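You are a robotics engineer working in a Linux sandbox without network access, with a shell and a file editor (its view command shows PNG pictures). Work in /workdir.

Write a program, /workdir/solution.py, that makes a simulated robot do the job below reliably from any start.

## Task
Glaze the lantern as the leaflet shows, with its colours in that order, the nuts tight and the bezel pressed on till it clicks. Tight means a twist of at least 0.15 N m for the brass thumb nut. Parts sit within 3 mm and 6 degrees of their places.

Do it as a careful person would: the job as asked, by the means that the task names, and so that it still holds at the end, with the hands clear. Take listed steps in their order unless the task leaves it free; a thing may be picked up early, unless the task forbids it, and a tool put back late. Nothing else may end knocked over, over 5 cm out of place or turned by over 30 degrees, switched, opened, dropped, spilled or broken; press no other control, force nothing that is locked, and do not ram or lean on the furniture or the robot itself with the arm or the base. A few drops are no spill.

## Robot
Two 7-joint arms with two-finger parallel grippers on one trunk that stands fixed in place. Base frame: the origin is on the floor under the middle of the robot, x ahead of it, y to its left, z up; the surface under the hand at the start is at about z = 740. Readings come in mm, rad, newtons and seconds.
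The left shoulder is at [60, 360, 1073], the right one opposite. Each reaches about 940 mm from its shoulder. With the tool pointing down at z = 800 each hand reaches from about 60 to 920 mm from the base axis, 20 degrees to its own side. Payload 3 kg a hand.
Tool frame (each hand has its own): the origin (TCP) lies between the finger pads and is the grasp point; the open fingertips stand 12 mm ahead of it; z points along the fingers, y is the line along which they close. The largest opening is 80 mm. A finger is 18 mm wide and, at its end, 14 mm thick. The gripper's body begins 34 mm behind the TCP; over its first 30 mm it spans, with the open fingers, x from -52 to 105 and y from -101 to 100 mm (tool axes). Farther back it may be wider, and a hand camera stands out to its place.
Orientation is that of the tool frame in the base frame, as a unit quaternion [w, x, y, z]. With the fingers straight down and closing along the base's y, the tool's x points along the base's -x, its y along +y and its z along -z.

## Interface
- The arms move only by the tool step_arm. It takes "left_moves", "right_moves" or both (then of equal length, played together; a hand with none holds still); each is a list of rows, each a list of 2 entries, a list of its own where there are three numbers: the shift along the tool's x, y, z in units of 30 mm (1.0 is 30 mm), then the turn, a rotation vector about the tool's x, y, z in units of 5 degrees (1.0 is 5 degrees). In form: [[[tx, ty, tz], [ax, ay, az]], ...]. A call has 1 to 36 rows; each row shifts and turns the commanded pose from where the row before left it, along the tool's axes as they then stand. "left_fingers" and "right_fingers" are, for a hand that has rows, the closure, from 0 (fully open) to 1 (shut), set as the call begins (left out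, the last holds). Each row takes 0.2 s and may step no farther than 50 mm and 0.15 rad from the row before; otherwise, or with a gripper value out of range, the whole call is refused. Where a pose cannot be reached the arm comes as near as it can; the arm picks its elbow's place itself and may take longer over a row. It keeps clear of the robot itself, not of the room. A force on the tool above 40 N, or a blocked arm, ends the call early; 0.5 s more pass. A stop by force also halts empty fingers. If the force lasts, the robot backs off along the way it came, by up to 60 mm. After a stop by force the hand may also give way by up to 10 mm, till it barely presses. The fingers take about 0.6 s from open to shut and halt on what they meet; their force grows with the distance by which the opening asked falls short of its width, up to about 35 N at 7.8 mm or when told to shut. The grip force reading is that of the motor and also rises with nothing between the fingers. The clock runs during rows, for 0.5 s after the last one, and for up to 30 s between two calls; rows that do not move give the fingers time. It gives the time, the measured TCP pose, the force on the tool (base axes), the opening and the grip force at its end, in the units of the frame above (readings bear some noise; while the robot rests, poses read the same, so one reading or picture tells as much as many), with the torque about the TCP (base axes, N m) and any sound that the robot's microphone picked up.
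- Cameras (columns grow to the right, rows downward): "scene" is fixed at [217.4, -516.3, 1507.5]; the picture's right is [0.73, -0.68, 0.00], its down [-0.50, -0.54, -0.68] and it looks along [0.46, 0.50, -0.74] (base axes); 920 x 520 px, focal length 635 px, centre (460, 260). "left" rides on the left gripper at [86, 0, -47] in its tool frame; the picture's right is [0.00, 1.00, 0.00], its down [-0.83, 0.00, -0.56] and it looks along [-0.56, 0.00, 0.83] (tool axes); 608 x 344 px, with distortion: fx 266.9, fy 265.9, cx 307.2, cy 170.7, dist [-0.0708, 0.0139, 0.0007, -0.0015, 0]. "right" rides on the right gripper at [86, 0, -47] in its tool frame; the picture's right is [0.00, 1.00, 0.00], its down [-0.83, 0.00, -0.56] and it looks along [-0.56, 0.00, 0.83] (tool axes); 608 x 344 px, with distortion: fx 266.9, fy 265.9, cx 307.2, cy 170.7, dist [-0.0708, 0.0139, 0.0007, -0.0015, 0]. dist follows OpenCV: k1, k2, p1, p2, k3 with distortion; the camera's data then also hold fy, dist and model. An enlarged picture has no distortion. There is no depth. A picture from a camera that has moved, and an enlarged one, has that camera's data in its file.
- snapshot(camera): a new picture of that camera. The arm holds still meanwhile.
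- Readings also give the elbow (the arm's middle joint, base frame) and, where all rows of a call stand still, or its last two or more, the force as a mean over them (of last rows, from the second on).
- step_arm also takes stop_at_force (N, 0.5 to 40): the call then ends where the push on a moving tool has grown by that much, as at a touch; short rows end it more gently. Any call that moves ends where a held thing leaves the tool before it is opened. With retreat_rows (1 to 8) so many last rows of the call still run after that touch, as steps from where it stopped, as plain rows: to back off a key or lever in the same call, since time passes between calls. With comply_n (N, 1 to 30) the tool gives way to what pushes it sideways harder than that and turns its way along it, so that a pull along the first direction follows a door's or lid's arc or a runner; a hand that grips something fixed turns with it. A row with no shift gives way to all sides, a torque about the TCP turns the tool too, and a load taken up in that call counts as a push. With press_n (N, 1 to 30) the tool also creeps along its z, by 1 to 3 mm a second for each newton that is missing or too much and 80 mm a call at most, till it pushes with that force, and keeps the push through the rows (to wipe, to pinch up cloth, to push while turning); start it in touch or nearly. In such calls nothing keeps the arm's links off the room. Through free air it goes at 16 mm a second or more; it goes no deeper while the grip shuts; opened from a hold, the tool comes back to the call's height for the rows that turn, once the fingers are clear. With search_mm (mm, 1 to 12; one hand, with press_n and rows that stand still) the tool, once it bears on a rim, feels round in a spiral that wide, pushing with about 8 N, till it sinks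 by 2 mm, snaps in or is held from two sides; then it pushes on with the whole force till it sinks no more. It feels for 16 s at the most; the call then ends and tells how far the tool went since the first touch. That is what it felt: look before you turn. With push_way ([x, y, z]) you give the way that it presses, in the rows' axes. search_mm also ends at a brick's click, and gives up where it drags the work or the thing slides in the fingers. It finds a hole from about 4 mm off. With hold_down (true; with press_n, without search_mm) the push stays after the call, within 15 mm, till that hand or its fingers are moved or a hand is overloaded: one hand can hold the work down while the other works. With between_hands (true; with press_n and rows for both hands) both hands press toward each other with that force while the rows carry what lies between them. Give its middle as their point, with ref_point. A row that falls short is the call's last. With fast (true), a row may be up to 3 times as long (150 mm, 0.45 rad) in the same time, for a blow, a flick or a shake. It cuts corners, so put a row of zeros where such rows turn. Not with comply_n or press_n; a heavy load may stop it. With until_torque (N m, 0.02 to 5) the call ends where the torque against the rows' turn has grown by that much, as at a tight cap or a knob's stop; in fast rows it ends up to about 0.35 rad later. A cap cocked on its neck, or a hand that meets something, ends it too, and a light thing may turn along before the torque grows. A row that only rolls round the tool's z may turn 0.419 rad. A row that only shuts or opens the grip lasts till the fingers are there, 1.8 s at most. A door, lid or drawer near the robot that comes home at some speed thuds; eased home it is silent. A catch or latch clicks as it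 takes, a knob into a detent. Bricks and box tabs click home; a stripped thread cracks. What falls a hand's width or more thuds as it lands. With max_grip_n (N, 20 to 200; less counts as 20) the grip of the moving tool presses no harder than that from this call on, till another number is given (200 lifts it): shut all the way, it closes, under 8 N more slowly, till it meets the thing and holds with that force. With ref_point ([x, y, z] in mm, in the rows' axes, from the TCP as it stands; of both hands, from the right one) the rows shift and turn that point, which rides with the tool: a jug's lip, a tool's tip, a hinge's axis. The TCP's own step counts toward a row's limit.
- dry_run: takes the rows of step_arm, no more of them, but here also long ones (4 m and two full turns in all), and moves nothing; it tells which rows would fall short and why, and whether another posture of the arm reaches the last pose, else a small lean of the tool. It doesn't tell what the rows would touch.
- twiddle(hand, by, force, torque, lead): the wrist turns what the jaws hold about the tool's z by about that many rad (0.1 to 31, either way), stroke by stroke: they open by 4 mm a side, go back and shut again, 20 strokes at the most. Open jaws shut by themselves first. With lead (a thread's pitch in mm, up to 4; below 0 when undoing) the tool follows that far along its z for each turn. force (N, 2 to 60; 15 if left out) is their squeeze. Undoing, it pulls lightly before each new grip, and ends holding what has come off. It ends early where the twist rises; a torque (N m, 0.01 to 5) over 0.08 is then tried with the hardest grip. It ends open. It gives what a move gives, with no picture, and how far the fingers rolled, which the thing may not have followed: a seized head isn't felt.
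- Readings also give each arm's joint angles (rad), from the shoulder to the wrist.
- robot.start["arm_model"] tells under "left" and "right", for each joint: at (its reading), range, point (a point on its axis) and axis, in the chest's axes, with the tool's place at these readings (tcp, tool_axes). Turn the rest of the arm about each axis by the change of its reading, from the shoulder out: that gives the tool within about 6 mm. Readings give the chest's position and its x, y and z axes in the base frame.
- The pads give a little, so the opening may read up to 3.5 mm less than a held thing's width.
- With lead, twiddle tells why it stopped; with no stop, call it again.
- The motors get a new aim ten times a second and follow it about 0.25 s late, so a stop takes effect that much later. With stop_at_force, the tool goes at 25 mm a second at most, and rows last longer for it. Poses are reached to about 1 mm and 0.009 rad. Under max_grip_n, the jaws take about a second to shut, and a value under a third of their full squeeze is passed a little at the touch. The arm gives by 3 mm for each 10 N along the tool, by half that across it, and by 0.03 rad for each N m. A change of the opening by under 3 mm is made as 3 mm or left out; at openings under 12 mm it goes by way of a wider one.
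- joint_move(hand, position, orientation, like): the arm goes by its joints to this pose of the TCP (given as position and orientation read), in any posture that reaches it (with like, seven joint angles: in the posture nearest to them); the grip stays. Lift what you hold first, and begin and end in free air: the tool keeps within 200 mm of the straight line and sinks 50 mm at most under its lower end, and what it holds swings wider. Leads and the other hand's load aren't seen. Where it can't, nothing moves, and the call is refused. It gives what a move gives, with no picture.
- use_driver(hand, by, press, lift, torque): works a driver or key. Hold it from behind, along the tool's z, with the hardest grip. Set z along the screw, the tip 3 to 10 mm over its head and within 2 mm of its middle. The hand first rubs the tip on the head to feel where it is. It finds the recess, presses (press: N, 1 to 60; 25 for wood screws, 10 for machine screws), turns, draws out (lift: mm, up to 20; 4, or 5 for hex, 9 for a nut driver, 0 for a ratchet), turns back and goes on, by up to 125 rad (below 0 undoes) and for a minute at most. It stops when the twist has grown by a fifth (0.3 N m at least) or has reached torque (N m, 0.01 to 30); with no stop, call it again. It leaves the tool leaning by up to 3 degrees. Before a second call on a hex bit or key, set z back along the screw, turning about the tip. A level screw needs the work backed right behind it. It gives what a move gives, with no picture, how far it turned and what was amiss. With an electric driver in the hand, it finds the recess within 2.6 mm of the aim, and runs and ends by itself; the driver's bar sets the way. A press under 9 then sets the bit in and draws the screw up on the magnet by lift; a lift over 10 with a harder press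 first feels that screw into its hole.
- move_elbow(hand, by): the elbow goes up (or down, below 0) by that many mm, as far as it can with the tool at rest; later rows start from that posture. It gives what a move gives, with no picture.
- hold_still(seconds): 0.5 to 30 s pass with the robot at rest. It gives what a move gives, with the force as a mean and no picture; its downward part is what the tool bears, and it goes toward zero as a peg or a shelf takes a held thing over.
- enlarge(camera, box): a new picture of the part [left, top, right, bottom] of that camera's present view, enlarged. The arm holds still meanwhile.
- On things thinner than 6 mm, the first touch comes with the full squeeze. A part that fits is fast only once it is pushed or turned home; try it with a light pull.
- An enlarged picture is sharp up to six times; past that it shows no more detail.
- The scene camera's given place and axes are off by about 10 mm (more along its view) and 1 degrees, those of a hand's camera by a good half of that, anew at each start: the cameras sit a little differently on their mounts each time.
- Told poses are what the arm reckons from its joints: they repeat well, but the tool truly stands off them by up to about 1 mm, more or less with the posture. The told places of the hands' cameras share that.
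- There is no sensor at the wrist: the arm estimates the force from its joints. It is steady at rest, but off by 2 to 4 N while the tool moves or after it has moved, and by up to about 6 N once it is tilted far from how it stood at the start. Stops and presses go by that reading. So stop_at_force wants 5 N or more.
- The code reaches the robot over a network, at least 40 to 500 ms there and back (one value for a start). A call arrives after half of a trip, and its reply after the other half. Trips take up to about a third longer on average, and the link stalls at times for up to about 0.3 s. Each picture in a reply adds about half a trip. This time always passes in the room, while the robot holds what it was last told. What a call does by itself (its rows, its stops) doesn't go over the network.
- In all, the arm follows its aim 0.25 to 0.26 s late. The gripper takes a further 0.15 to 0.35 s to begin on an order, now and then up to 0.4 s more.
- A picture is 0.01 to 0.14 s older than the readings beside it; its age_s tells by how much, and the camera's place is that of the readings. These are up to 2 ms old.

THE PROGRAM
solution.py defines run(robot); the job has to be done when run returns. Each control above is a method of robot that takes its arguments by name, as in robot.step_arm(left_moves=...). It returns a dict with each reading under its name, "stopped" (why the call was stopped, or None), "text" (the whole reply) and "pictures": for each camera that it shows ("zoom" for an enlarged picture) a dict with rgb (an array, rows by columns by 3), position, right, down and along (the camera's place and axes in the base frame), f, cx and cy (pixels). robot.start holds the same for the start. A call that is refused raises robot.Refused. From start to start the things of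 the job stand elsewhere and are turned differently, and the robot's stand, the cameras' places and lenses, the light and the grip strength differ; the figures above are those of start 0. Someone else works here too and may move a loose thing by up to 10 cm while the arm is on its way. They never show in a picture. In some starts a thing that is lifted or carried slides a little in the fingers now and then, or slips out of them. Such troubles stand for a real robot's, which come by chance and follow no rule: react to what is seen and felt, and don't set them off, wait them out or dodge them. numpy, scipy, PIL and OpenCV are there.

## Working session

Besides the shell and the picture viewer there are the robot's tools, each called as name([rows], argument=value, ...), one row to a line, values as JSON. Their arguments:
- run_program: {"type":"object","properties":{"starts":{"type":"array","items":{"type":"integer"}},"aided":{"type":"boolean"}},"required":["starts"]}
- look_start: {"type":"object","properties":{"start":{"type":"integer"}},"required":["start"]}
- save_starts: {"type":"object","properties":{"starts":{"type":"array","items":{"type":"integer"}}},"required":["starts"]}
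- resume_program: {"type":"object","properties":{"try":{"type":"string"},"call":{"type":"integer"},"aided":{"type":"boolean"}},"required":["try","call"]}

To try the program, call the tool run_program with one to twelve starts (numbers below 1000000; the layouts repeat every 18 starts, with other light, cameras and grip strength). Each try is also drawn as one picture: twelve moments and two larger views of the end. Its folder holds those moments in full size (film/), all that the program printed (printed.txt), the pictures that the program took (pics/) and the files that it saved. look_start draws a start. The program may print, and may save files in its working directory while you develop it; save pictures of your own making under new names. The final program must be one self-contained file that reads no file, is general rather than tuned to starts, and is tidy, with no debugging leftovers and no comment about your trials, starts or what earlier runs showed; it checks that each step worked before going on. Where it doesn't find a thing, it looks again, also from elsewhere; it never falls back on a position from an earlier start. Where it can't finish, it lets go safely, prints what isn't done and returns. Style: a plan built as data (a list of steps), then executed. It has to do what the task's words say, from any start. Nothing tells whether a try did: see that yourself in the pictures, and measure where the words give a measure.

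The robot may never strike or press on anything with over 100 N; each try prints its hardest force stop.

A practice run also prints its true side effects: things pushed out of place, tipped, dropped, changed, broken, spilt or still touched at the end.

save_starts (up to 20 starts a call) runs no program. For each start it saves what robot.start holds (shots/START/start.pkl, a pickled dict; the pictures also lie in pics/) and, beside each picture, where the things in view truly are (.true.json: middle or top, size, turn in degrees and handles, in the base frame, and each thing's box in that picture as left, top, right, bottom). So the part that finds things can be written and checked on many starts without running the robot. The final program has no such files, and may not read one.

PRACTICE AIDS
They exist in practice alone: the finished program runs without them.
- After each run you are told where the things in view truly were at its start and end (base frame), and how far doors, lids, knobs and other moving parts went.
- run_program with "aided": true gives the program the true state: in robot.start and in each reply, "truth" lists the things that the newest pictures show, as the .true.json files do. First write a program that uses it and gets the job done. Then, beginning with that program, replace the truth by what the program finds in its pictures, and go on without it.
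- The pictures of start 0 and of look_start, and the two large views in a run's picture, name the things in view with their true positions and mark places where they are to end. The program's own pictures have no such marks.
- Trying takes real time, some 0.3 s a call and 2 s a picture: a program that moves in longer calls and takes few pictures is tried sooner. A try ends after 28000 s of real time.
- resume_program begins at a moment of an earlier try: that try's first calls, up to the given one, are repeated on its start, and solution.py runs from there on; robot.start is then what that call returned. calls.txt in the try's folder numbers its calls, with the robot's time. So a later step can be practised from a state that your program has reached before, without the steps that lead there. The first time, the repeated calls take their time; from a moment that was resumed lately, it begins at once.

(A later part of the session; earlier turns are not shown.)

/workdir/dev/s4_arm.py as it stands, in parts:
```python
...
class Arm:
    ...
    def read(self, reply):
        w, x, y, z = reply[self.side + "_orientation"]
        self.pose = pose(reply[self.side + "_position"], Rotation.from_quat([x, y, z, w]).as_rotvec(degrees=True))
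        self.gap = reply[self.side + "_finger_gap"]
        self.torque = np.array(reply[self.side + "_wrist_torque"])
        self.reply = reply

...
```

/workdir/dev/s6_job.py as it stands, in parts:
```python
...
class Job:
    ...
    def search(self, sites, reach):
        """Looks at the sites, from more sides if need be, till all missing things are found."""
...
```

```bash
cd /workdir/dev; cat trace.py; cat lg.sh off.py layout.py p3.py st2.py; ls ../runs
```

```text
# ======== development tracing
import sys, time, pickle, os, traceback
T0 = time.time(); LOG = None; JOB = None; NPIC = [0]; CALLS = [0]; TRUTH = [[]]; LASTT = [0]
def say(*a): print(f'{LASTT[0]:4.0f}', *a, file=LOG, flush=True)
def six(T): return np.r_[T[:3, 3], turn_of(T)]
def fmt(v, n=1): return '[' + ' '.join(f'{x:.{n}f}' for x in np.ravel(v)) + ']'
class Spy:
    def __init__(s, r): s.r = r; s.start = r.start; s.Refused = r.Refused
    def __getattr__(s, name):
        def call(**kw):
            r = getattr(s.r, name)(**kw); CALLS[0] += 1; LASTT[0] = r.get('t', LASTT[0])
            if name == 'enlarge': TRUTH[0] = r.get('truth') or []
            h = [l for l in r['text'].split('\n') if l.startswith('heard')]
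            if h: say('   HEARD', h)
            return r
        return call
def wrapm(cls, name):
    def deco(f):
        old = getattr(cls, name); setattr(cls, name, lambda s, *a, **k: f(old, s, *a, **k))
    return deco
@wrapm(Arm, 'follow')
def _(old, s, way, gap=None, **g):
    ok = old(s, way, gap, **g); r = s.reply; e = six(inverse(way[-1]) @ s.pose)
    tag = 'F' if 'stop_at_force' in g else 'T' if 'until_torque' in g else 'g' if gap is not None and len(way) == 1 else 'm'
    say(f'   .{tag}', s.side[0], len(way), 'ok' if ok else 'NO', fmt(s.pose[:3, 3]), f'y{heading(s.pose):.0f}', 'e', fmt(s.pose[:3, 3] - way[-1][:3, 3]), f'{np.linalg.norm(e[3:]):.1f}', 'F', fmt(r[s.side + '_wrist_force'], 0), f'Tz {s.torque[2]:.2f} gap {s.gap}', 'j', fmt(r[s.side + '_joint angles'][:3]), (r['stopped'] or '')[:90].replace('stopped in ', ''))
    return ok
@wrapm(Arm, 'look')
def _(old, s, *a, **k):
    real = s.robot.enlarge; got = {}
    class Once:
        def enlarge(_, **kw): got.update(real(**kw)); return got
    keep, s.robot = s.robot, Once(); v = old(s, *a, **k); s.robot = keep
    NPIC[0] += 1; v.n = NPIC[0]; pic = dict(got['pictures']['zoom']); rgb = pic.pop('rgb')
    cv2.imwrite(f'v{v.n:03d}.png', rgb[:, :, ::-1])
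    pic.update(side=s.side, tool=s.pose, gap=s.gap, mount=s.mount.pose, truth=TRUTH[0], scene=dump_scene(JOB), other=(JOB.other(s).pose, JOB.other(s).gap))
    pickle.dump(pic, open(f'v{v.n:03d}.pkl', 'wb')); return v
def dump_scene(j): return [(t.kind.name, t.pose.copy(), t.fitted) for t in j.scene]
NAMES = {'candle': 'battery candle', 'chimney': 'glass chimney', 'frieze': 'leaded frieze', 'roof': 'lantern roof', 'roundel': 'red glass roundel'}
def vs_truth(t, truth=None):
    n = NAMES.get(t.kind.name, t.kind.name.replace(' ', ' lantern ')); c = [x for x in truth or TRUTH[0] if x['name'] == n]
    if not c: return ''
    mid = carry(t.pose, [0, 0, {'candle': 45, 'chimney': 47.3, 'frieze': 15, 'roof': 19, 'roundel': 2.1}.get(t.kind.name, 35)])
    x = min(c, key=lambda x: np.linalg.norm(x['centre'] - mid)); return 'true-est ' + fmt(x['centre'] - mid) + (f" tilt {x['tilt']}" if x.get('tilt') else '')
_support = support
def support(views, thing, scene, *a):
    s = _support(views, thing, scene, *a)
    if hasattr(views[0], 'n') and not QUIET[0]: say('   sup', thing.kind.name, [v.n for v in views], f'{s:.2f}')
    return s
QUIET = [0]
_recognise = recognise
def recognise(views, *a):
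    QUIET[0] = 1; found = _recognise(views, *a); QUIET[0] = 0
    say(' found', found and found[0].kind.name, f'wall {time.time() - T0:.0f}', *[fmt(t.pose[:2, 3] - JOB.frame.pose[:2, 3], 0) + f'{wrap(heading(t.pose), t.kind.symmetry or 1):.0f}/{sorted(contrast(v, t, JOB.scene) for v in views)[-2]:.2f}/{_support(views, t, JOB.scene):.2f}' for t in found]); return found
@wrapm(Job, 'calibrate')
def _(old, s):
    old(s); say('CAL', fmt(six(s.frame.pose), 2), 'L', fmt(six(s.left.mount.pose), 2), 'R', fmt(six(s.right.mount.pose), 2))
@wrapm(Job, 'choose')
def _(old, s, step, later):
    b = old(s, step, later); tilt = np.degrees(np.arctan2(-b.grasp[2, 0], -b.grasp[2, 2]))
    say(f'== {len(PLAN) - len(later) - 1} {step.kind.name} {heading(step.seat):.0f} {b.arm.side} cost {b.cost:.0f} w{b.hold.width} tilt {tilt:.0f} drop {b.placing.lift:.1f} stroke {b.placing.stroke} from', fmt((b.thing.pose - s.frame.pose)[:2, 3], 0), f'call {CALLS[0]} wall {time.time() - T0:.0f}'); return b
@wrapm(Job, 'pick')
def _(old, s, b):
    before = b.thing.pose
    try: old(s, b)
    finally: say(' pick d', fmt(six(inverse(before) @ b.thing.pose)), vs_truth(b.thing))
@wrapm(Job, 'inspect')
def _(old, s, arm, thing, base, belief):
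    a, b = thing.pose, base.pose; r = old(s, arm, thing, base, belief)
    say(' hover' if s.held is not None else ' check', f'v{NPIC[0]} sup {r:.2f} d', fmt(six(inverse(a) @ thing.pose)), 'base d', fmt(six(inverse(b) @ base.pose)[[0, 1, 2, 5]]), 'at', fmt(np.r_[base.pose[:3, 3], heading(base.pose)]), vs_truth(thing)); return r
@wrapm(Arm, 'lift_elbow')
def _(old, s):
    a, p = s.reply, s.pose; old(s)
    if s.reply is not a: say('   elbow', s.side[0], fmt(a[s.side + '_joint angles']), fmt(s.reply[s.side + '_joint angles']), fmt(s.pose[:3, 3] - p[:3, 3]))
@wrapm(Job, 'confirm')
def _(old, s, b, step):
    try: old(s, b, step)
    except Trouble: say(' CONFIRM FAIL'); b.thing.pose = s.seat(step) @ spin(b.placing.turn); b.thing.fitted = True
@wrapm(Job, 'find_again')
def _(old, s, arm, thing): say(' LOST', sys.exc_info()[1]); old(s, arm, thing)
@wrapm(Job, 'do')
def _(old, s, step, later):
    pickle.dump(dict(call=CALLS[0], npic=NPIC[0], done=len(PLAN) - len(later) - 1, scene=dump_scene(s), level=s.level, arms=[dict(aim=a.aim, mount=a.mount.pose, eye=a.eye, shoulder=a.shoulder, lens={k: v for k, v in a.lens.items() if k != 'rgb'}) for a in s.arms]), open(f'state{len(PLAN) - len(later) - 1:02d}.pkl', 'wb'))
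    if len(PLAN) - len(later) - 1 >= STOP: raise Trouble('dev stop')
    old(s, step, later)
@wrapm(Job, '__init__')
def _(old, s, robot):
    global JOB; JOB = s; old(s, robot)
@wrapm(Job, 'survey')
def _(old, s):
    if not STATE: return old(s)
    K = {k.name: k for k in globals().values() if isinstance(k, Kind)}
    s.scene = [Thing(K[n], p, f) for n, p, f in STATE['scene']]; s.frame, s.board = s.scene[:2]; s.level = STATE['level']
    for a, d in zip(s.arms, STATE['arms']): a.aim, a.mount.pose, a.eye, a.shoulder = d['aim'], d['mount'], d['eye'], d['shoulder']
_run = run; FULL = list(PLAN)
def run(robot):
    global LOG; LOG = open('log.txt', 'w'); PLAN[:] = [s for s in FULL if s.kind.name.split()[-1] not in SKIP]
    if STATE:
        robot.start = dict(robot.start); CALLS[0] = STATE['call']; NPIC[0] = STATE['npic']
        if 'left_position' not in robot.start: robot.start = robot.hold_still(seconds=.5); CALLS[0] += 1
        robot.start['arm_model'] = {s: dict(point=[[60, y, 0]]) for s, y in (('left', 360), ('right', -360))}; robot.start['chest position'] = [0, 0, 1073]
        robot.start['pictures'] = {s: dict(d['lens'], rgb=np.zeros((344, 608, 3))) for s, d in zip(('left', 'right'), STATE['arms'])}
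        old = Job.do; Job.do = lambda s, step, later: old(s, step, later) if len(PLAN) - len(later) - 1 >= STATE['done'] else None
    try: _run(Spy(robot))
    except Exception: say(traceback.format_exc()); raise
    say('END', f'wall {time.time() - T0:.0f}')
#!/bin/bash
# lg.sh RUN START FROMSTEP [TOSTEP] [all]: log lines of these steps
f=/workdir/runs/$1_start$2/log.txt
awk -v a=$3 -v b=${4:-$3} '/ == /{n=$3} n!=""&&n>=a&&n<=b' $f | { if [ -z "$5" ]; then grep -v -E '^ *[0-9]+ +(\.[mg] . [0-9]+ ok|sup)'; else cat; fi; } | sed -e "s# j \[[^]]*\]##" -e 's/(.* hand): the force on the tool changed.*//' -e 's/  */ /g' | cut -c1-170
import sys, glob, pickle, time, os
exec(''.join(open(f).read() for f in sorted(glob.glob('/workdir/dev/s[0-9]_*.py'))))
OFFS = {0: (0, 1, 4, 6, 7, 9), -50: (2, 3, 15), -100: (5, 10), -150: (8, 16), 50: (11, 12, 14, 17, 13)}
def FS(s): return np.array([770. + 50 * (s % 18 == 13), -100 + [k for k in OFFS if s % 18 in OFFS[k]][0], 760])
def six(T): return np.r_[T[:3, 3], turn_of(T)]
def fmt(v, n=1): return '[' + ' '.join(f'{x:.{n}f}' for x in np.ravel(v)) + ']'
def fingers_at(tool, gap): return [Thing(FINGER, tool @ spin(a) @ pose((0, gap / 2, 0))) for a in (0, 180)]
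KINDS = {k.name: k for k in list(globals().values()) if isinstance(k, Kind)}
def load(run, n, mounts=None):
    p = pickle.load(open(f'{run}/v{n:03d}.pkl', 'rb')); p['rgb'] = cv2.imread(f'{run}/v{n:03d}.png')[:, :, ::-1]
    v = View(p, mounts[p['side']] if mounts else Offset(p['mount']), fingers_at(p['tool'], p['gap']))
    v.rgb = p['rgb']; v.tool = p['tool']; v.name = f'{run}/{n}'; v.truth = p.get('truth'); v.side = p['side']; v.gap = p['gap']; v.other = p['other']
    v.scene = [Thing(KINDS[n], q, f) for n, q, f in p['scene']]; return v
def draw(v, things, scene, span=2.5):
    im = v.rgb[:, :, ::-1].copy()
    for t in things:
        m = visible(v, t, scene); out, clear = edges(v, m, span)
        for q, c in zip(m.pixels, clear): cv2.circle(im, tuple(np.round(q).astype(int)), 0, (255, 0, 255) if c > .3 else (255, 255, 0), -1)
    cv2.putText(im, v.name[-28:], (4, 12), 0, .4, (0, 255, 255)); return im
def sheet(ims, path, cols=2):
    ims = list(ims)
    while len(ims) % cols: ims.append(0 * ims[0])
    cv2.imwrite(path, np.vstack([np.hstack(ims[i:i + cols]) for i in range(0, len(ims), cols)]))
def nominal(F):
    T = [Thing(FRAME, pose(F), True), Thing(SURROUNDINGS, pose(F), True)]
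    P = dict(b=BLUE_PANE, o=ORANGE_PANE, g=GREEN_PANE)
    for x, cols in ((-165, 'bog'), (-100, 'gbo')):
        for y, c in zip((125, 215, 305), cols):
            T += [Thing(P[c], pose(F + [x, y, 0])), Thing(FRIEZE, pose(F + [x, -y, 0])), Thing(HOLDER, pose(F + [x, y, 0])), Thing(HOLDER, pose(F + [x, -y, 0]))]
    for y in (-55, 0, 55): T.append(Thing(NUT, pose(F + [-150, y, 0])))
    for n, p in ((CANDLE, (-20, 300, 0)), (CHIMNEY, (72, 280, 0)), (ROUNDEL, (-20, 200, 18)), (BEZEL, (72, 175, 0)), (ROOF, (28, -245, 0))):
        T.append(Thing(n, pose(F + p)))
    return T
def face(a, z): return pose(polar(FACE_RING, a, z), (0, 0, a))
def steps(first=180, fr=None):
    A = [(first + 60 * i) % 360 for i in range(6)]
    return [(CANDLE, pose((0, 0, FLOOR)), 9), (CHIMNEY, pose((0, 0, FLOOR)), 91)] + \
  [(c, face(a, FLOOR), 102) for c, a in zip([ORANGE_PANE, GREEN_PANE, BLUE_PANE] * 2, A)] + \
  [(FRIEZE, face(a, PANE_TOP), 32) for a in fr or A] + [(ROOF, pose((0, 0, POST_TOP)), 10.5)] + \
  [(NUT, pose(polar(70, a, ROOF_TOP)), 7.5) for a in STUDS] + [(ROUNDEL, pose((0, 0, POST_TOP + 35.3)), 3), (BEZEL, pose((0, 0, POST_TOP + 22.3)), 16)]
exec(open('/workdir/dev/off.py').read()); exec(open('/workdir/dev/layout.py').read())
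class Rob: start = pickle.load(open('shots/0/start.pkl', 'rb'))
arms = [Arm(Rob, s) for s in ('left', 'right')]
for Fxy in ((770,-250),(770,-150),(770,-100),(770,-50),(772,-47),(787,-67),(784,-71)):
  F=np.array(Fxy+(760.,)); T=nominal(F)[:2]+[Thing(ROOF,pose(F+(0,0,POST_TOP)))]; ob=Obstacles(T); hold=NUT.holds[0]
  for tips,gap in ((10,27.5),(6.5,27.5),(5,27.5)):
    row=''
    for a in STUDS:
        seat=pose(F+polar(70,a,ROOF_TOP+tips-hold.tip)); c=[]
        for arm in arms:
            for tilt in range(0,35,5):
                s=best_stroke(arm,grasp_pose(hold,0,tilt,0),seat,hand_points(gap),ob); c.append((s.cost+.25*tilt,arm.side[0],tilt,s.stroke))
        b=min(c); row+=f' | {b[1]} t{b[2]} s{b[3]} c{b[0]:.0f}'
    print(Fxy,tips,row,flush=True)
import re,glob,sys
# per start: slide in the fingers seen at the first hover of each pick, and losses
for f in sorted(sum((glob.glob(f'/workdir/runs/{r}_start*/log.txt') for r in sys.argv[1:]),[])):
    out=[]; first=False
    for l in open(f):
        if ' == ' in l: name=l.split()[3][:2]; first=True
        elif ' hover ' in l:
            z=float(re.search(r' d \[(\S+) (\S+) (\S+)',l)[3])
            if first: out.append(name+(f'({z:.0f})' if abs(z)>1.8 else ''))
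            elif abs(z)>1.8: out[-1]+=f'({z:.0f})'
            first=False
        elif 'LOST' in l: out.append('*'+name+':'+l.split()[-1].upper())
    print(f.split('/')[-2],' '.join(out))
002_start0
003_start0
004_start0
005_start0
006_start0
007_start0
008_start0
009_start0
009_start11
009_start13
009_start2
009_start5
009_start8
010_start0
011_start0
011_start1
011_start10
011_start11
011_start12
011_start2
011_start3
011_start4
011_start5
011_start6
011_start7
011_start8
012_start0
013_start0
014_start0
014_start11
014_start8
015_start0
015_start11
015_start12
015_start13
015_start3
015_start5
015_start6
015_start8
016_start12
017_start12
018_start0
018_start11
018_start12
018_start13
018_start3
018_start5
018_start6
018_start8
019_start18
019_start20
019_start22
019_start23
019_start25
019_start26
019_start27
019_start29
019_start30
019_start31
019_start32
019_start49
```

```bash
cd /workdir; grep -n ' == ' runs/019_start22/log.txt | cut -c1-150; dev/lg.sh 019 22 3 3 all | awk '/\.T|\.F|==|hover|check|HEARD/' | cut -c1-150 | head -70
```

```text
37:  69 == 0 candle -0 left cost 12 w36 tilt 30 drop 2.2 stroke 0 from [-19 299] call 37 wall 495
59: 121 == 1 chimney -0 left cost 7 w51 tilt 25 drop 0.0 stroke 0 from [72 279] call 53 wall 561
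80: 145 == 2 roof -0 right cost 0 w51 tilt 0 drop 0.0 stroke 0 from [26 -245] call 68 wall 605
103: 173 == 3 nut -0 right cost 27 w22 tilt 20 drop 0.0 stroke 95 from [-149 -55] call 85 wall 660
250: 453 == 4 nut -0 left cost 42 w22 tilt -40 drop 0.0 stroke 95 from [-150 54] call 225 wall 1605
399: 732 == 5 nut -0 right cost 22 w22 tilt 0 drop 0.0 stroke 100 from [-149 -3] call 366 wall 2554
529: 982 == 6 roundel -0 right cost 18 w45 tilt 20 drop 5.9 stroke 0 from [-17 198] call 490 wall 3254
553:1011 == 7 bezel -0 left cost 7 w59 tilt 20 drop 0.0 stroke 0 from [75 173] call 508 wall 3297
 173 == 3 nut -0 right cost 27 w22 tilt 20 drop 0.0 stroke 95 from [-149 -55] call 85 wall 660
 187 .F r 5 ok [618.6 -155.1 777.2] y60 e [-0.4 0.2 -0.2] 0.3 F [-0 -2 1] Tz -0.01 gap 34.3 
 196 hover v35 sup 0.68 d [-0.4 0.7 -0.4 0.0 -0.1 0.0] base d [-0.2 0.1 0.8 0.0] at [769.8 -99.8 759.7 -0.1] 
 199 .F r 5 NO [830.4 -66.1 902.2] y70 e [-0.5 -0.1 3.0] 0.3 F [0 1 -0] Tz 0.04 gap 21.2 row 4 
 213 .T r 12 ok [830.5 -64.8 900.7] y-25 e [0.8 -0.0 -0.2] 0.2 F [-2 -0 1] Tz -0.12 gap 21.3 
 221 .T r 12 ok [829.9 -64.7 901.1] y-25 e [0.2 -0.3 0.2] 0.2 F [-1 -2 1] Tz -0.04 gap 20.6 
 228 .T r 12 ok [829.6 -64.4 901.1] y-25 e [-0.0 0.2 0.2] 0.3 F [-1 -2 -1] Tz 0.08 gap 21.3 
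 236 .T r 12 ok [830.2 -64.8 901.3] y-25 e [0.5 -0.3 0.4] 0.1 F [-1 -1 2] Tz 0.00 gap 21.1 
 244 .T r 12 ok [830.7 -65.1 900.7] y-25 e [1.0 -0.5 -0.2] 0.3 F [6 -2 0] Tz 0.14 gap 20.6 
 253 .T r 12 ok [828.9 -64.3 901.5] y-25 e [-0.8 0.3 0.6] 0.2 F [-4 1 -2] Tz 0.03 gap 21.3 
 261 .T r 12 ok [829.2 -64.5 901.1] y-25 e [-0.5 0.2 0.2] 0.3 F [-0 5 -1] Tz -0.02 gap 20.5 
 268 .T r 12 NO [829.2 -66.1 900.9] y29 e [-0.4 -1.4 0.0] 54.4 F [1 1 -0] Tz 0.16 gap 20.9 row 7 (right hand): the torque grew by the amount asked; th
 279 .T r 32 ok [829.2 -64.4 900.5] y-25 e [-0.4 0.3 -0.4] 0.4 F [-2 -5 -0] Tz 0.18 gap 20.6 
 287 .T r 12 ok [830.4 -64.8 900.9] y-25 e [0.7 -0.1 0.0] 0.4 F [0 -0 1] Tz -0.14 gap 21.2 
 295 .T r 12 ok [829.5 -64.5 901.2] y-26 e [-0.1 -0.1 0.3] 0.5 F [-3 -1 3] Tz -0.01 gap 21.0 
 303 .T r 12 ok [829.8 -64.3 899.8] y-25 e [0.3 0.2 -1.1] 0.2 F [-2 0 -2] Tz -0.08 gap 20.6 
 310 .T r 12 ok [828.9 -64.0 901.1] y-25 e [-0.5 0.1 0.2] 0.3 F [-4 -2 3] Tz 0.13 gap 21.2 
 320 .T r 12 ok [829.4 -64.4 900.2] y-25 e [0.1 -0.2 -0.7] 0.3 F [-4 -2 -1] Tz 0.12 gap 21.0 
 328 .T r 12 ok [829.3 -64.2 901.5] y-25 e [-0.3 0.3 0.6] 0.2 F [-2 -2 2] Tz -0.17 gap 20.5 
 335 .T r 12 ok [829.8 -64.4 900.6] y-26 e [0.1 -0.0 -0.3] 0.7 F [-5 2 2] Tz 0.22 gap 21.2 
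 344 .T r 12 ok [829.2 -64.1 901.0] y-25 e [-0.4 0.2 0.1] 0.4 F [1 3 0] Tz 0.20 gap 20.5 
 352 .T r 12 ok [828.9 -63.8 901.2] y-26 e [-0.6 0.4 0.3] 0.8 F [-5 -6 4] Tz -0.10 gap 21.0 
 360 .T r 12 ok [830.2 -64.6 900.1] y-26 e [0.5 -0.4 -0.8] 0.7 F [2 2 -3] Tz 0.10 gap 21.1 
 367 .T r 12 ok [828.8 -63.9 901.3] y-25 e [-0.9 0.5 0.4] 0.3 F [-4 -1 3] Tz 0.03 gap 20.5 
 375 .T r 12 ok [831.0 -65.1 900.1] y-25 e [1.3 -0.8 -0.8] 0.4 F [8 2 0] Tz -0.11 gap 21.1 
 383 .T r 12 ok [829.5 -64.4 901.2] y-25 e [-0.4 0.2 0.3] 0.5 F [-2 -2 1] Tz -0.10 gap 21.0 
 392 .T r 12 NO [830.2 -64.6 900.9] y-26 e [0.5 -0.1 0.0] 0.5 F [-4 -0 -0] Tz 0.17 gap 21.1 row 12 (right hand): the torque grew by the amount asked; 
 405 .T r 32 ok [829.5 -64.2 900.7] y-25 e [-0.2 0.3 -0.2] 0.2 F [0 -2 -0] Tz 0.14 gap 21.0 
 410 .T r 12 NO [830.3 -65.6 900.4] y53 e [0.5 -1.2 -0.5] 78.5 F [1 -1 2] Tz 0.36 gap 20.7 row 4 (right hand): the torque grew by the amount asked; th
 416 .T r 32 NO [830.0 -65.9 901.0] y56 e [0.2 -1.5 0.1] 80.9 F [1 -1 0] Tz -0.08 gap 20.5 row 7 (right hand): the torque grew by the amount asked; th
 427 .T r 32 NO [829.9 -64.5 900.3] y-17 e [0.1 -0.1 -0.6] 7.9 F [-2 -2 2] Tz 0.09 gap 20.5 row 31 (right hand): the torque grew by the amount asked; 
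 438 .T r 32 NO [829.1 -64.9 901.4] y9 e [-0.7 -0.5 0.5] 34.1 F [-3 -2 2] Tz -0.03 gap 21.0 row 21 (right hand): the torque grew by the amount asked; 
 445 .T r 32 NO [829.9 -65.8 900.9] y57 e [0.1 -1.4 0.0] 82.0 F [2 0 0] Tz -0.31 gap 20.5 row 6 (right hand): the torque grew by the amount asked; the
 449 check v37 sup 0.44 d [0.2 0.4 2.0 -0.0 0.0 -0.0] base d [0.8 -0.9 0.1 -0.0] at [770.6 -100.7 759.7 -0.1] 
 453 check v40 sup 0.54 d [0.8 0.8 0.3 -0.0 0.0 0.0] base d [-0.5 1.0 -0.6 -0.0] at [770.1 -99.7 759.1 -0.2] 
```

```bash
cd /workdir; for s in 18 20 23 25 29; do echo "--- $s"; grep ' == ' runs/019_start$s/log.txt | tail -1 | cut -c1-120; n=$(grep ' == ' runs/019_start$s/log.txt | tail -1 | awk '{print $3}'); dev/lg.sh 019 $s $n $n all | awk '/\.T/{printf "%s/%s/%s/z%s ", $5,$9,$(NF>20?20:20),$8}' ; echo; done 2>&1 | cut -c1-1500; python3 dev/st2.py 018 019
```

```text
--- 18
 442 == 4 nut -0 left cost 42 w22 tilt -45 drop 0.0 stroke 85 from [-151 55] call 225 wall 1497
ok/y135/0.17/z900.9] ok/y134/0.43/z900.8] ok/y135/0.21/z901.3] ok/y135/0.42/z901.1] ok/y135/0.42/z900.6] ok/y135/0.44/z901.2] ok/y134/0.15/z899.7] NO/y-170/0.30/z901.6] ok/y135/0.28/z901.3] ok/y134/0.03/z901.1] ok/y135/0.24/z902.1] ok/y134/0.19/z900.5] ok/y134/0.38/z900.3] ok/y134/0.33/z901.8] ok/y134/0.13/z901.4] ok/y134/0.31/z902.0] ok/y134/0.13/z900.8] ok/y135/0.49/z900.9] ok/y135/0.29/z900.8] ok/y135/0.35/z901.0] ok/y135/0.59/z900.5] ok/y134/0.30/z901.2] ok/y135/0.15/z901.4] ok/y134/0.56/z901.2] ok/y135/0.25/z900.4] ok/y135/0.54/z901.9] ok/y135/0.34/z901.6] ok/y135/0.30/z901.9] ok/y135/0.39/z902.0] ok/y135/0.33/z902.1] ok/y135/0.37/z902.2] ok/y135/0.13/z902.6] ok/y135/0.42/z902.2] ok/y135/0.37/z901.4] ok/y135/0.41/z901.3] ok/y135/0.43/z902.1] ok/y134/0.45/z901.5] ok/y135/0.68/z902.1] ok/y135/0.26/z901.6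] NO/y177/0.06/z900.3] NO/y-141/0.31/z901.5] ok/y135/0.26/z902.1] 
--- 20
 191 == 3 nut -0 right cost 26 w22 tilt 20 drop 0.0 stroke 105 from [-150 -0] call 91 wall 697
ok/y-26/-0.08/z901.9] ok/y-26/-0.12/z901.7] ok/y-26/0.14/z902.2] ok/y-26/-0.03/z902.1] ok/y-26/-0.14/z902.5] ok/y-25/0.02/z901.3] ok/y-25/-0.11/z902.1] ok/y-26/-0.14/z901.7] ok/y-26/0.01/z901.2] ok/y-25/-0.05/z901.7] ok/y-25/-0.09/z902.0] ok/y-26/-0.02/z902.5] ok/y-25/0.02/z902.1] ok/y-25/-0.17/z901.9] ok/y-25/-0.01/z901.8] ok/y-25/-0.03/z901.3] ok/y-26/0.06/z901.9] ok/y-26/0.02/z902.4] ok/y-26/-0.09/z901.3] ok/y-25/0.01/z903.9] ok/y-25/0.06/z903.7] ok/y-25/0.11/z903.9] ok/y-25/0.05/z903.5] ok/y-25/0.00/z903.7] ok/y-26/0.14/z903.7] ok/y-25/0.01/z903.5] ok/y-25/0.07/z903.8] ok/y-25/0.14/z903.5] ok/y-25/0.22/z901.1] ok/y-25/0.12/z904.0] NO/y77/0.36/z902.0] NO/y78/0.17/z901.8] NO/y43/0.09/z903.2] ok/y-25/0.24/z903.6] 
--- 23
 420 == 4 nut -0 left cost 46 w22 tilt -45 drop 0.0 stroke 75 from [-148 53] call 214 wall 1481
ok/y130/-0.23/z901.8] ok/y130/-0.16/z902.1] ok/y131/-0.19/z901.4] ok/y131/-0.24/z900.9] ok/y131/-0.07/z900.2] ok/y131/-0.14/z901.8] ok/y131/-0.06/z900.5] ok/y131/-0.13/z900.9] ok/y131/-0.12/z901.1] ok/y131/0.03/z900.6] ok/y130/-0.13/z901.5] ok/y131/-0.08/z901.0] ok/y130/-0.16/z901.1] ok/y130/-0.30/z899.1] ok/y131/-0.26/z900.5] ok/y130/-0.11/z901.2] ok/y130/-0.29/z901.8] ok/y130/-0.15/z901.0] ok/y130/-0.19/z901.3] ok/y131/-0.18/z900.3] ok/y131/-0.04/z901.5] ok/y131/-0.16/z902.0] ok/y131/-0.33/z900.9] ok/y130/-0.20/z901.2] ok/y131/-0.18/z900.9] ok/y130/-0.31/z901.4] ok/y131/-0.09/z901.3] ok/y131/0.00/z901.2] ok/y131/-0.35/z901.0] NO/y166/-0.24/z901.3] ok/y131/-0.17/z902.0] ok/y131/-0.05/z902.1] ok/y131/0.17/z902.0] ok/y131/-0.02/z902.6] NO/y-171/-0.27/z901.7] NO/y-157/-0.21/z900.9] ok/y131/0.08/z901.7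] ok/y131/-0.03/z901.8] ok/y131/-0.08/z900.9] ok/y131/-0.11/z901.2] ok/y131/-0.10/z901.9] ok/y131/0.01/z902.3] NO/y-172/-0.47/z901.4] NO/y-161/-0.15/z901.4] NO/y172/-0.17/z901.6] ok/y131/0.05/z901.5] ok/y131/-0.08/z901.2] NO/y131/0.01/z901.5] 
--- 25
 214 == 3 nut -0 right cost 28 w22 tilt 20 drop 0.0 stroke 95 from [-150 1] call 101 wall 709
ok/y-25/-0.08/z901.8] ok/y-25/-0.08/z901.2] ok/y-25/-0.10/z901.4] ok/y-25/-0.07/z899.9] ok/y-25/-0.08/z901.2] ok/y-25/-0.05/z901.2] ok/y-25/0.00/z901.6] ok/y-25/-0.04/z901.1] ok/y-25/-0.15/z901.5] ok/y-25/-0.18/z900.8] ok/y-25/-0.16/z901.2] ok/y-25/-0.14/z900.3] ok/y-25/-0.22/z900.9] ok/y-25/-0.14/z900.8] ok/y-25/-0.17/z901.1] ok/y-26/-0.09/z901.3] ok/y-25/-0.11/z901.0] ok/y-25/-0.04/z900.9] ok/y-25/-0.08/z901.6] ok/y-25/-0.22/z901.4] ok/y-25/-0.10/z901.0] ok/y-25/0.14/z900.9] NO/y45/-0.27/z900.8] NO/y4/-0.09/z901.8] NO/y42/0.03/z900.7] ok/y-25/-0.18/z901.0] ok/y-25/-0.12/z901.9] ok/y-25/-0.16/z900.7] ok/y-26/-0.13/z901.4] ok/y-25/-0.25/z901.5] ok/y-25/-0.28/z901.7] NO/y2/0.00/z901.4] NO/y38/-0.21/z901.0] ok/y-25/-0.18/z901.4] ok/y-25/-0.16/z901.5] ok/y-26/-0.05/z900.9] ok/y-25/-0.22/z901.1] 
--- 29
 173 == 3 nut -0 right cost 37 w22 tilt 20 drop 0.0 stroke 90 from [-150 -55] call 92 wall 629
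ok/y-20/-0.11/z900.9] ok/y-20/-0.17/z901.3] ok/y-20/-0.16/z900.9] ok/y-20/-0.27/z900.4] ok/y-20/-0.30/z900.5] ok/y-20/-0.26/z900.7] ok/y-20/-0.22/z901.2] ok/y-19/-0.28/z901.5] ok/y-20/-0.20/z901.6] ok/y-20/-0.07/z899.9] ok/y-20/-0.13/z901.1] ok/y-20/-0.25/z901.5] ok/y-20/-0.36/z900.7] ok/y-20/-0.29/z900.8] ok/y-20/-0.28/z900.7] ok/y-20/-0.19/z901.7] ok/y-20/-0.15/z900.9] ok/y-20/-0.21/z901.4] ok/y-19/-0.24/z900.4] ok/y-19/-0.13/z900.3] ok/y-20/-0.29/z901.0] ok/y-20/-0.16/z901.8] ok/y-20/-0.12/z900.2] ok/y-20/-0.19/z901.8] ok/y-20/-0.26/z901.8] ok/y-19/-0.27/z903.3] ok/y-20/-0.30/z903.8] ok/y-20/-0.26/z901.5] ok/y-20/-0.35/z901.7] ok/y-20/-0.17/z901.2] ok/y-20/-0.18/z901.2] NO/y70/0.04/z901.2] ok/y-20/-0.22/z900.7] ok/y-19/-0.15/z901.4] ok/y-20/-0.05/z901.5] ok/y-20/-0.20/z901.0] ok/y-20/-0.33/z901.4] ok/y-20/-0.19/z901.3] ok/y-19/0.07/z904.0] ok/y-20/-0.13/z901.4] 
018_start0 ca ch or gr(2) bl or gr bl(-6) fr fr fr fr fr fr ro *nu:WAS *nu:OUT *nu:FINGERS *nu:FINGERS *nu:FINGERS
018_start11 ca
018_start12 *ca:FINGERS ca ch or gr bl or gr bl fr(-6) fr fr(-3) fr(2) fr fr ro nu *nu:FINGERS nu
018_start13 ca ch or
018_start3 ca ch or gr(2) bl or gr bl(-6) fr fr fr fr fr fr(-2) ro nu nu(-2) nu(-5)(5) ro be
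018_start5 ca ch or gr bl or gr(-7) bl fr fr fr fr(2) fr fr ro *nu:FINGERS nu nu *nu:FINGERS nu *nu:FINGERS nu(4) *nu:FINGERS *nu:FINGERS *nu:WAS
018_start6 ca ch or gr bl or gr bl fr fr(-2) fr fr fr fr ro nu
018_start8 ca ch or gr bl or gr bl fr fr fr fr fr fr ro nu nu nu ro be
019_start18 ca ch ro nu nu
019_start20 ca ch ro nu
019_start22 ca ch ro nu nu nu ro be
019_start23 *ca:FINGERS ca ch ro nu nu
019_start25 ca *ch:OUT ch ro nu
019_start26 ca *ch:WAS ch ro nu
019_start27 ca ch ro *nu:FINGERS nu nu(-2) nu ro be
019_start29 ca ch ro(-4) nu
019_start30 ca ch ro nu
019_start31 ca ch ro(-5) nu nu
019_start32 ca ch ro nu nu *nu:FINGERS *nu:OUT *nu:WAS *nu:OUT
019_start49 ca ch ro *nu:NUT nu *nu:FINGERS *nu:OUT
```

```bash
cd /workdir; cat > dev/tq.py <<'E'
import re,sys,glob
for f in sorted(sum((glob.glob(f'/workdir/runs/{r}/log.txt') for r in sys.argv[1:]),[])):
    L=open(f).read().split('\n'); out=''
    for i,l in enumerate(L):
        if ' == ' in l and 'nut' in l: out+='\n  '+' '.join(l.split()[2:16])+'\n   '
        if '.T ' in l and i+1<len(L) and '.g' in L[i+1]:
            a=float(re.search(r'Tz (\S+)',l)[1]); b=float(re.search(r'Tz (\S+)',L[i+1])[1])
            out+=f" {'*' if ' NO ' in l else ''}{round(100*(a-b))}"
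    print(f.split('/')[-2],out)
E
python3 dev/tq.py 019_start22 019_start27 019_start18 019_start20 019_start23 019_start25 019_start29; dev/lg.sh 019 22 3 3 all | sed -n '95,125p'
```

```text
019_start18 
  3 nut -0 right cost 28 w22 tilt 20 drop 0.0 stroke 95 from
    0 -3 -10 -8 -13 10 -1 0 -1 -4 2 -7 -2 -1 -5 -2 11 4 -1 -3 -11 11 30 26 22 20 37 *15 *-11 *-2
  4 nut -0 left cost 42 w22 tilt -45 drop 0.0 stroke 85 from
    -14 13 -2 11 13 -1 -2 *-5 15 -2 -16 8 26 -13 -5 3 -12 10 15 -1 26 -9 3 12 1 26 3 4 8 6 7 -8 11 17 1 6 21 16 6 *-5 *-2 -6
019_start20 
  3 nut -0 right cost 26 w22 tilt 20 drop 0.0 stroke 105 from
    -18 -10 18 -1 -3 -7 2 -7 7 7 0 1 22 10 17 5 -1 -7 -1 2 34 14 15 -15 23 25 15 29 30 13 *20 *3 *3 33
019_start22 
  3 nut -0 right cost 27 w22 tilt 20 drop 0.0 stroke 95 from
    -1 -1 1 3 -2 3 -3 *1 -2 1 -11 5 -9 -8 -3 -4 12 -2 -2 -2 -2 -3 *4 23 *9 *-12 *-7 *-9 *-25
  4 nut -0 left cost 42 w22 tilt -40 drop 0.0 stroke 95 from
    3 7 6 -1 2 10 -9 2 -1 -2 -7 2 12 8 -4 9 5 5 0 -3 -4 7 *3 13 11 14 *2 *10 *-14
  5 nut -0 right cost 22 w22 tilt 0 drop 0.0 stroke 100 from
    *-2 1 -3 -3 *5 5 1 -1 -2 2 -1 1 *1 *-1 2 *2 -1 -1 -2 -2 -2 -9 -7 *11 *2 *-13
019_start23 
  3 nut -0 right cost 23 w22 tilt 10 drop 0.0 stroke 105 from
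    -1 0 -4 2 -1 -7 -1 -3 -2 -2 -7 -3 -3 -5 -4 2 -1 -2 -3 *7 *-16 *8 *-8
  4 nut -0 left cost 46 w22 tilt -45 drop 0.0 stroke 75 from
    6 -1 -2 -9 9 7 22 3 1 17 -4 -6 15 -3 -3 12 -7 0 -7 9 9 7 -14 1 0 -4 -3 2 -3 *-4 18 9 56 17 *-8 *-10 28 25 13 28 8 16 *-22 *0 *1 18 20 *5
019_start25 
  3 nut -0 right cost 28 w22 tilt 20 drop 0.0 stroke 95 from
    -10 1 -1 3 10 0 12 -6 -3 1 -3 -5 -2 -3 -1 -4 -3 4 -2 0 0 37 *0 *2 *13 4 4 0 -10 -12 -16 *15 *3 -2 -7 1 -1
019_start27 
  3 nut -0 right cost 27 w22 tilt 20 drop 0.0 stroke 95 from
   
  3 nut -0 right cost 27 w22 tilt 20 drop 0.0 stroke 95 from
    -6 -4 5 14 -2 -1 -13 12 -13 4 1 -6 0 10 -3 1 -6 0 -3 -3 -2 *-13 *-16 *0 *-3 *-4
  4 nut -0 left cost 44 w22 tilt -45 drop 0.0 stroke 90 from
    *10 *4 *0 1 0 7 *2 *-2 *-3 9 0 *8 *0 *-1 *0 2 2 3 1 *1 *10 *-9 9 7 *-10 *10 *21 *-8 *10
  5 nut -0 right cost 22 w22 tilt 0 drop 0.0 stroke 100 from
    1 -1 0 4 -2 -6 0 -2 0 7 -3 1 1 -3 -1 4 -1 2 -2 1 *-10 *-4 *0
019_start29 
  3 nut -0 right cost 37 w22 tilt 20 drop 0.0 stroke 90 from
    6 -7 1 -3 -18 -2 -6 -4 -2 13 -3 10 -11 -1 -8 -5 -2 -6 0 8 -17 17 2 -4 -6 0 -12 15 -1 3 -9 *4 -1 -9 11 6 -4 3 15 10
 360 .T r 12 ok [830.2 -64.6 900.1] y-26 e [0.5 -0.4 -0.8] 0.7 F [2 2 -3] Tz 0.10 gap 21.1 
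 361 .g r 1 ok [830.3 -64.7 900.2] y-26 e [0.6 -0.5 -0.7] 0.8 F [-0 -1 -1] Tz 0.12 gap 27.1 
 363 .m r 5 ok [830.4 -67.3 902.1] y70 e [0.1 -1.5 1.2] 0.3 F [-2 -1 1] Tz -0.10 gap 27.1 
 364 .g r 1 ok [829.9 -66.9 901.4] y70 e [-0.5 0.4 -0.7] 0.4 F [-4 -0 2] Tz -0.01 gap 20.5 
 367 .T r 12 ok [828.8 -63.9 901.3] y-25 e [-0.9 0.5 0.4] 0.3 F [-4 -1 3] Tz 0.03 gap 20.5 
 369 .g r 1 ok [828.8 -63.9 901.4] y-25 e [-0.9 0.5 0.5] 0.3 F [-2 -1 -0] Tz 0.05 gap 27.5 
 371 .m r 5 ok [831.2 -64.8 900.4] y70 e [0.9 1.0 -0.5] 0.4 F [-0 -1 0] Tz 0.05 gap 27.5 
 372 .g r 1 ok [831.0 -64.6 900.3] y70 e [-0.1 0.3 -0.1] 0.0 F [1 -1 0] Tz 0.07 gap 21.2 
 375 .T r 12 ok [831.0 -65.1 900.1] y-25 e [1.3 -0.8 -0.8] 0.4 F [8 2 0] Tz -0.11 gap 21.1 
 377 .g r 1 ok [831.0 -65.2 900.1] y-25 e [1.3 -0.9 -0.8] 0.4 F [0 0 0] Tz -0.09 gap 27.1 
 379 .m r 5 ok [830.3 -65.8 901.7] y70 e [-0.2 0.2 0.8] 0.3 F [-0 -1 1] Tz -0.15 gap 27.1 
 380 .g r 1 ok [830.3 -66.0 901.4] y70 e [-0.1 -0.1 0.0] 0.1 F [0 -2 1] Tz -0.16 gap 21.1 
 383 .T r 12 ok [829.5 -64.4 901.2] y-25 e [-0.4 0.2 0.3] 0.5 F [-2 -2 1] Tz -0.10 gap 21.0 
 385 .g r 1 ok [829.5 -65.6 900.3] y-25 e [-0.4 -1.0 -0.6] 0.4 F [-1 -2 2] Tz -0.07 gap 27.0 
 387 .m r 5 ok [829.7 -66.9 900.3] y70 e [-0.6 -0.9 -0.6] 0.4 F [-1 -1 1] Tz -0.16 gap 27.0 
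 388 .g r 1 ok [829.7 -67.2 899.9] y70 e [-0.1 -0.5 -0.5] 0.2 F [-2 -1 0] Tz -0.12 gap 20.5 
 392 .T r 12 NO [830.2 -64.6 900.9] y-26 e [0.5 -0.1 0.0] 0.5 F [-4 -0 -0] Tz 0.17 gap 21.1 row 12 (right hand): the torque grew by the amount asked; the commanded pose i
 393 .g r 1 ok [830.3 -64.7 901.0] y-26 e [0.1 -0.1 0.1] 0.0 F [-1 -1 -2] Tz 0.13 gap 27.1 
 395 .m r 5 ok [829.9 -66.1 901.5] y70 e [-0.4 -0.1 0.6] 0.4 F [1 -2 0] Tz 0.05 gap 27.1 
 396 .g r 1 ok [830.1 -66.8 901.1] y70 e [-0.0 -0.8 -0.1] 0.3 F [-6 -4 3] Tz 0.17 gap 21.1 
 405 .T r 32 ok [829.5 -64.2 900.7] y-25 e [-0.2 0.3 -0.2] 0.2 F [0 -2 -0] Tz 0.14 gap 21.0 
 406 .g r 1 ok [829.3 -63.3 900.9] y-25 e [-0.4 1.2 0.0] 0.2 F [0 -1 -2] Tz -0.09 gap 27.0 
 408 .m r 5 ok [830.3 -64.5 900.8] y70 e [-0.1 1.3 -0.1] 0.2 F [-1 -2 1] Tz -0.11 gap 27.0 
 409 .g r 1 ok [830.5 -64.8 900.6] y69 e [0.2 -0.2 -0.2] 0.6 F [2 -2 -0] Tz -0.06 gap 21.1 
 410 .T r 12 NO [830.3 -65.6 900.4] y53 e [0.5 -1.2 -0.5] 78.5 F [1 -1 2] Tz 0.36 gap 20.7 row 4 (right hand): the torque grew by the amount asked; the commanded pose is 
 412 .g r 1 ok [830.3 -65.6 900.4] y53 e [0.0 0.0 0.0] 0.0 F [0 -3 2] Tz 0.27 gap 27.6 
 413 .m r 1 ok [830.1 -65.6 901.3] y70 e [-0.3 0.2 0.4] 0.3 F [2 -0 1] Tz 0.03 gap 27.6 
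 414 .g r 1 ok [830.3 -66.2 901.1] y70 e [-0.0 -0.5 0.1] 0.1 F [2 -1 1] Tz 0.01 gap 21.1 
 416 .T r 32 NO [830.0 -65.9 901.0] y56 e [0.2 -1.5 0.1] 80.9 F [1 -1 0] Tz -0.08 gap 20.5 row 7 (right hand): the torque grew by the amount asked; the commanded pose is 
 417 .g r 1 ok [830.0 -65.9 901.0] y56 e [0.0 0.0 0.0] 0.0 F [0 -2 0] Tz 0.04 gap 27.5 
 418 .m r 1 ok [830.0 -65.1 902.1] y70 e [-0.4 0.7 1.2] 0.5 F [-1 -2 0] Tz -0.06 gap 27.5 
```

```bash
cd /workdir/runs/019_start29; ls | grep -v '^v[0-9]'; ls pics | head -3; sed -n '150,156p' calls.txt | cut -c1-400; cat printed.txt | head
```

```text
calls.txt
film
film.png
log.txt
pics
printed.txt
solution.py
state00.pkl
state01.pkl
state02.pkl
state03.pkl
000_left.json
000_left.png
000_right.json
150 289.6 s step_arm
151 292.6 s step_arm
152 293.7 s step_arm
153 295.4 s step_arm
154 296.4 s step_arm
155 299.4 s step_arm
156 300.5 s step_arm
Stopped: the nut does not get tight. Not fitted: nut, nut, nut, roundel, bezel.
```

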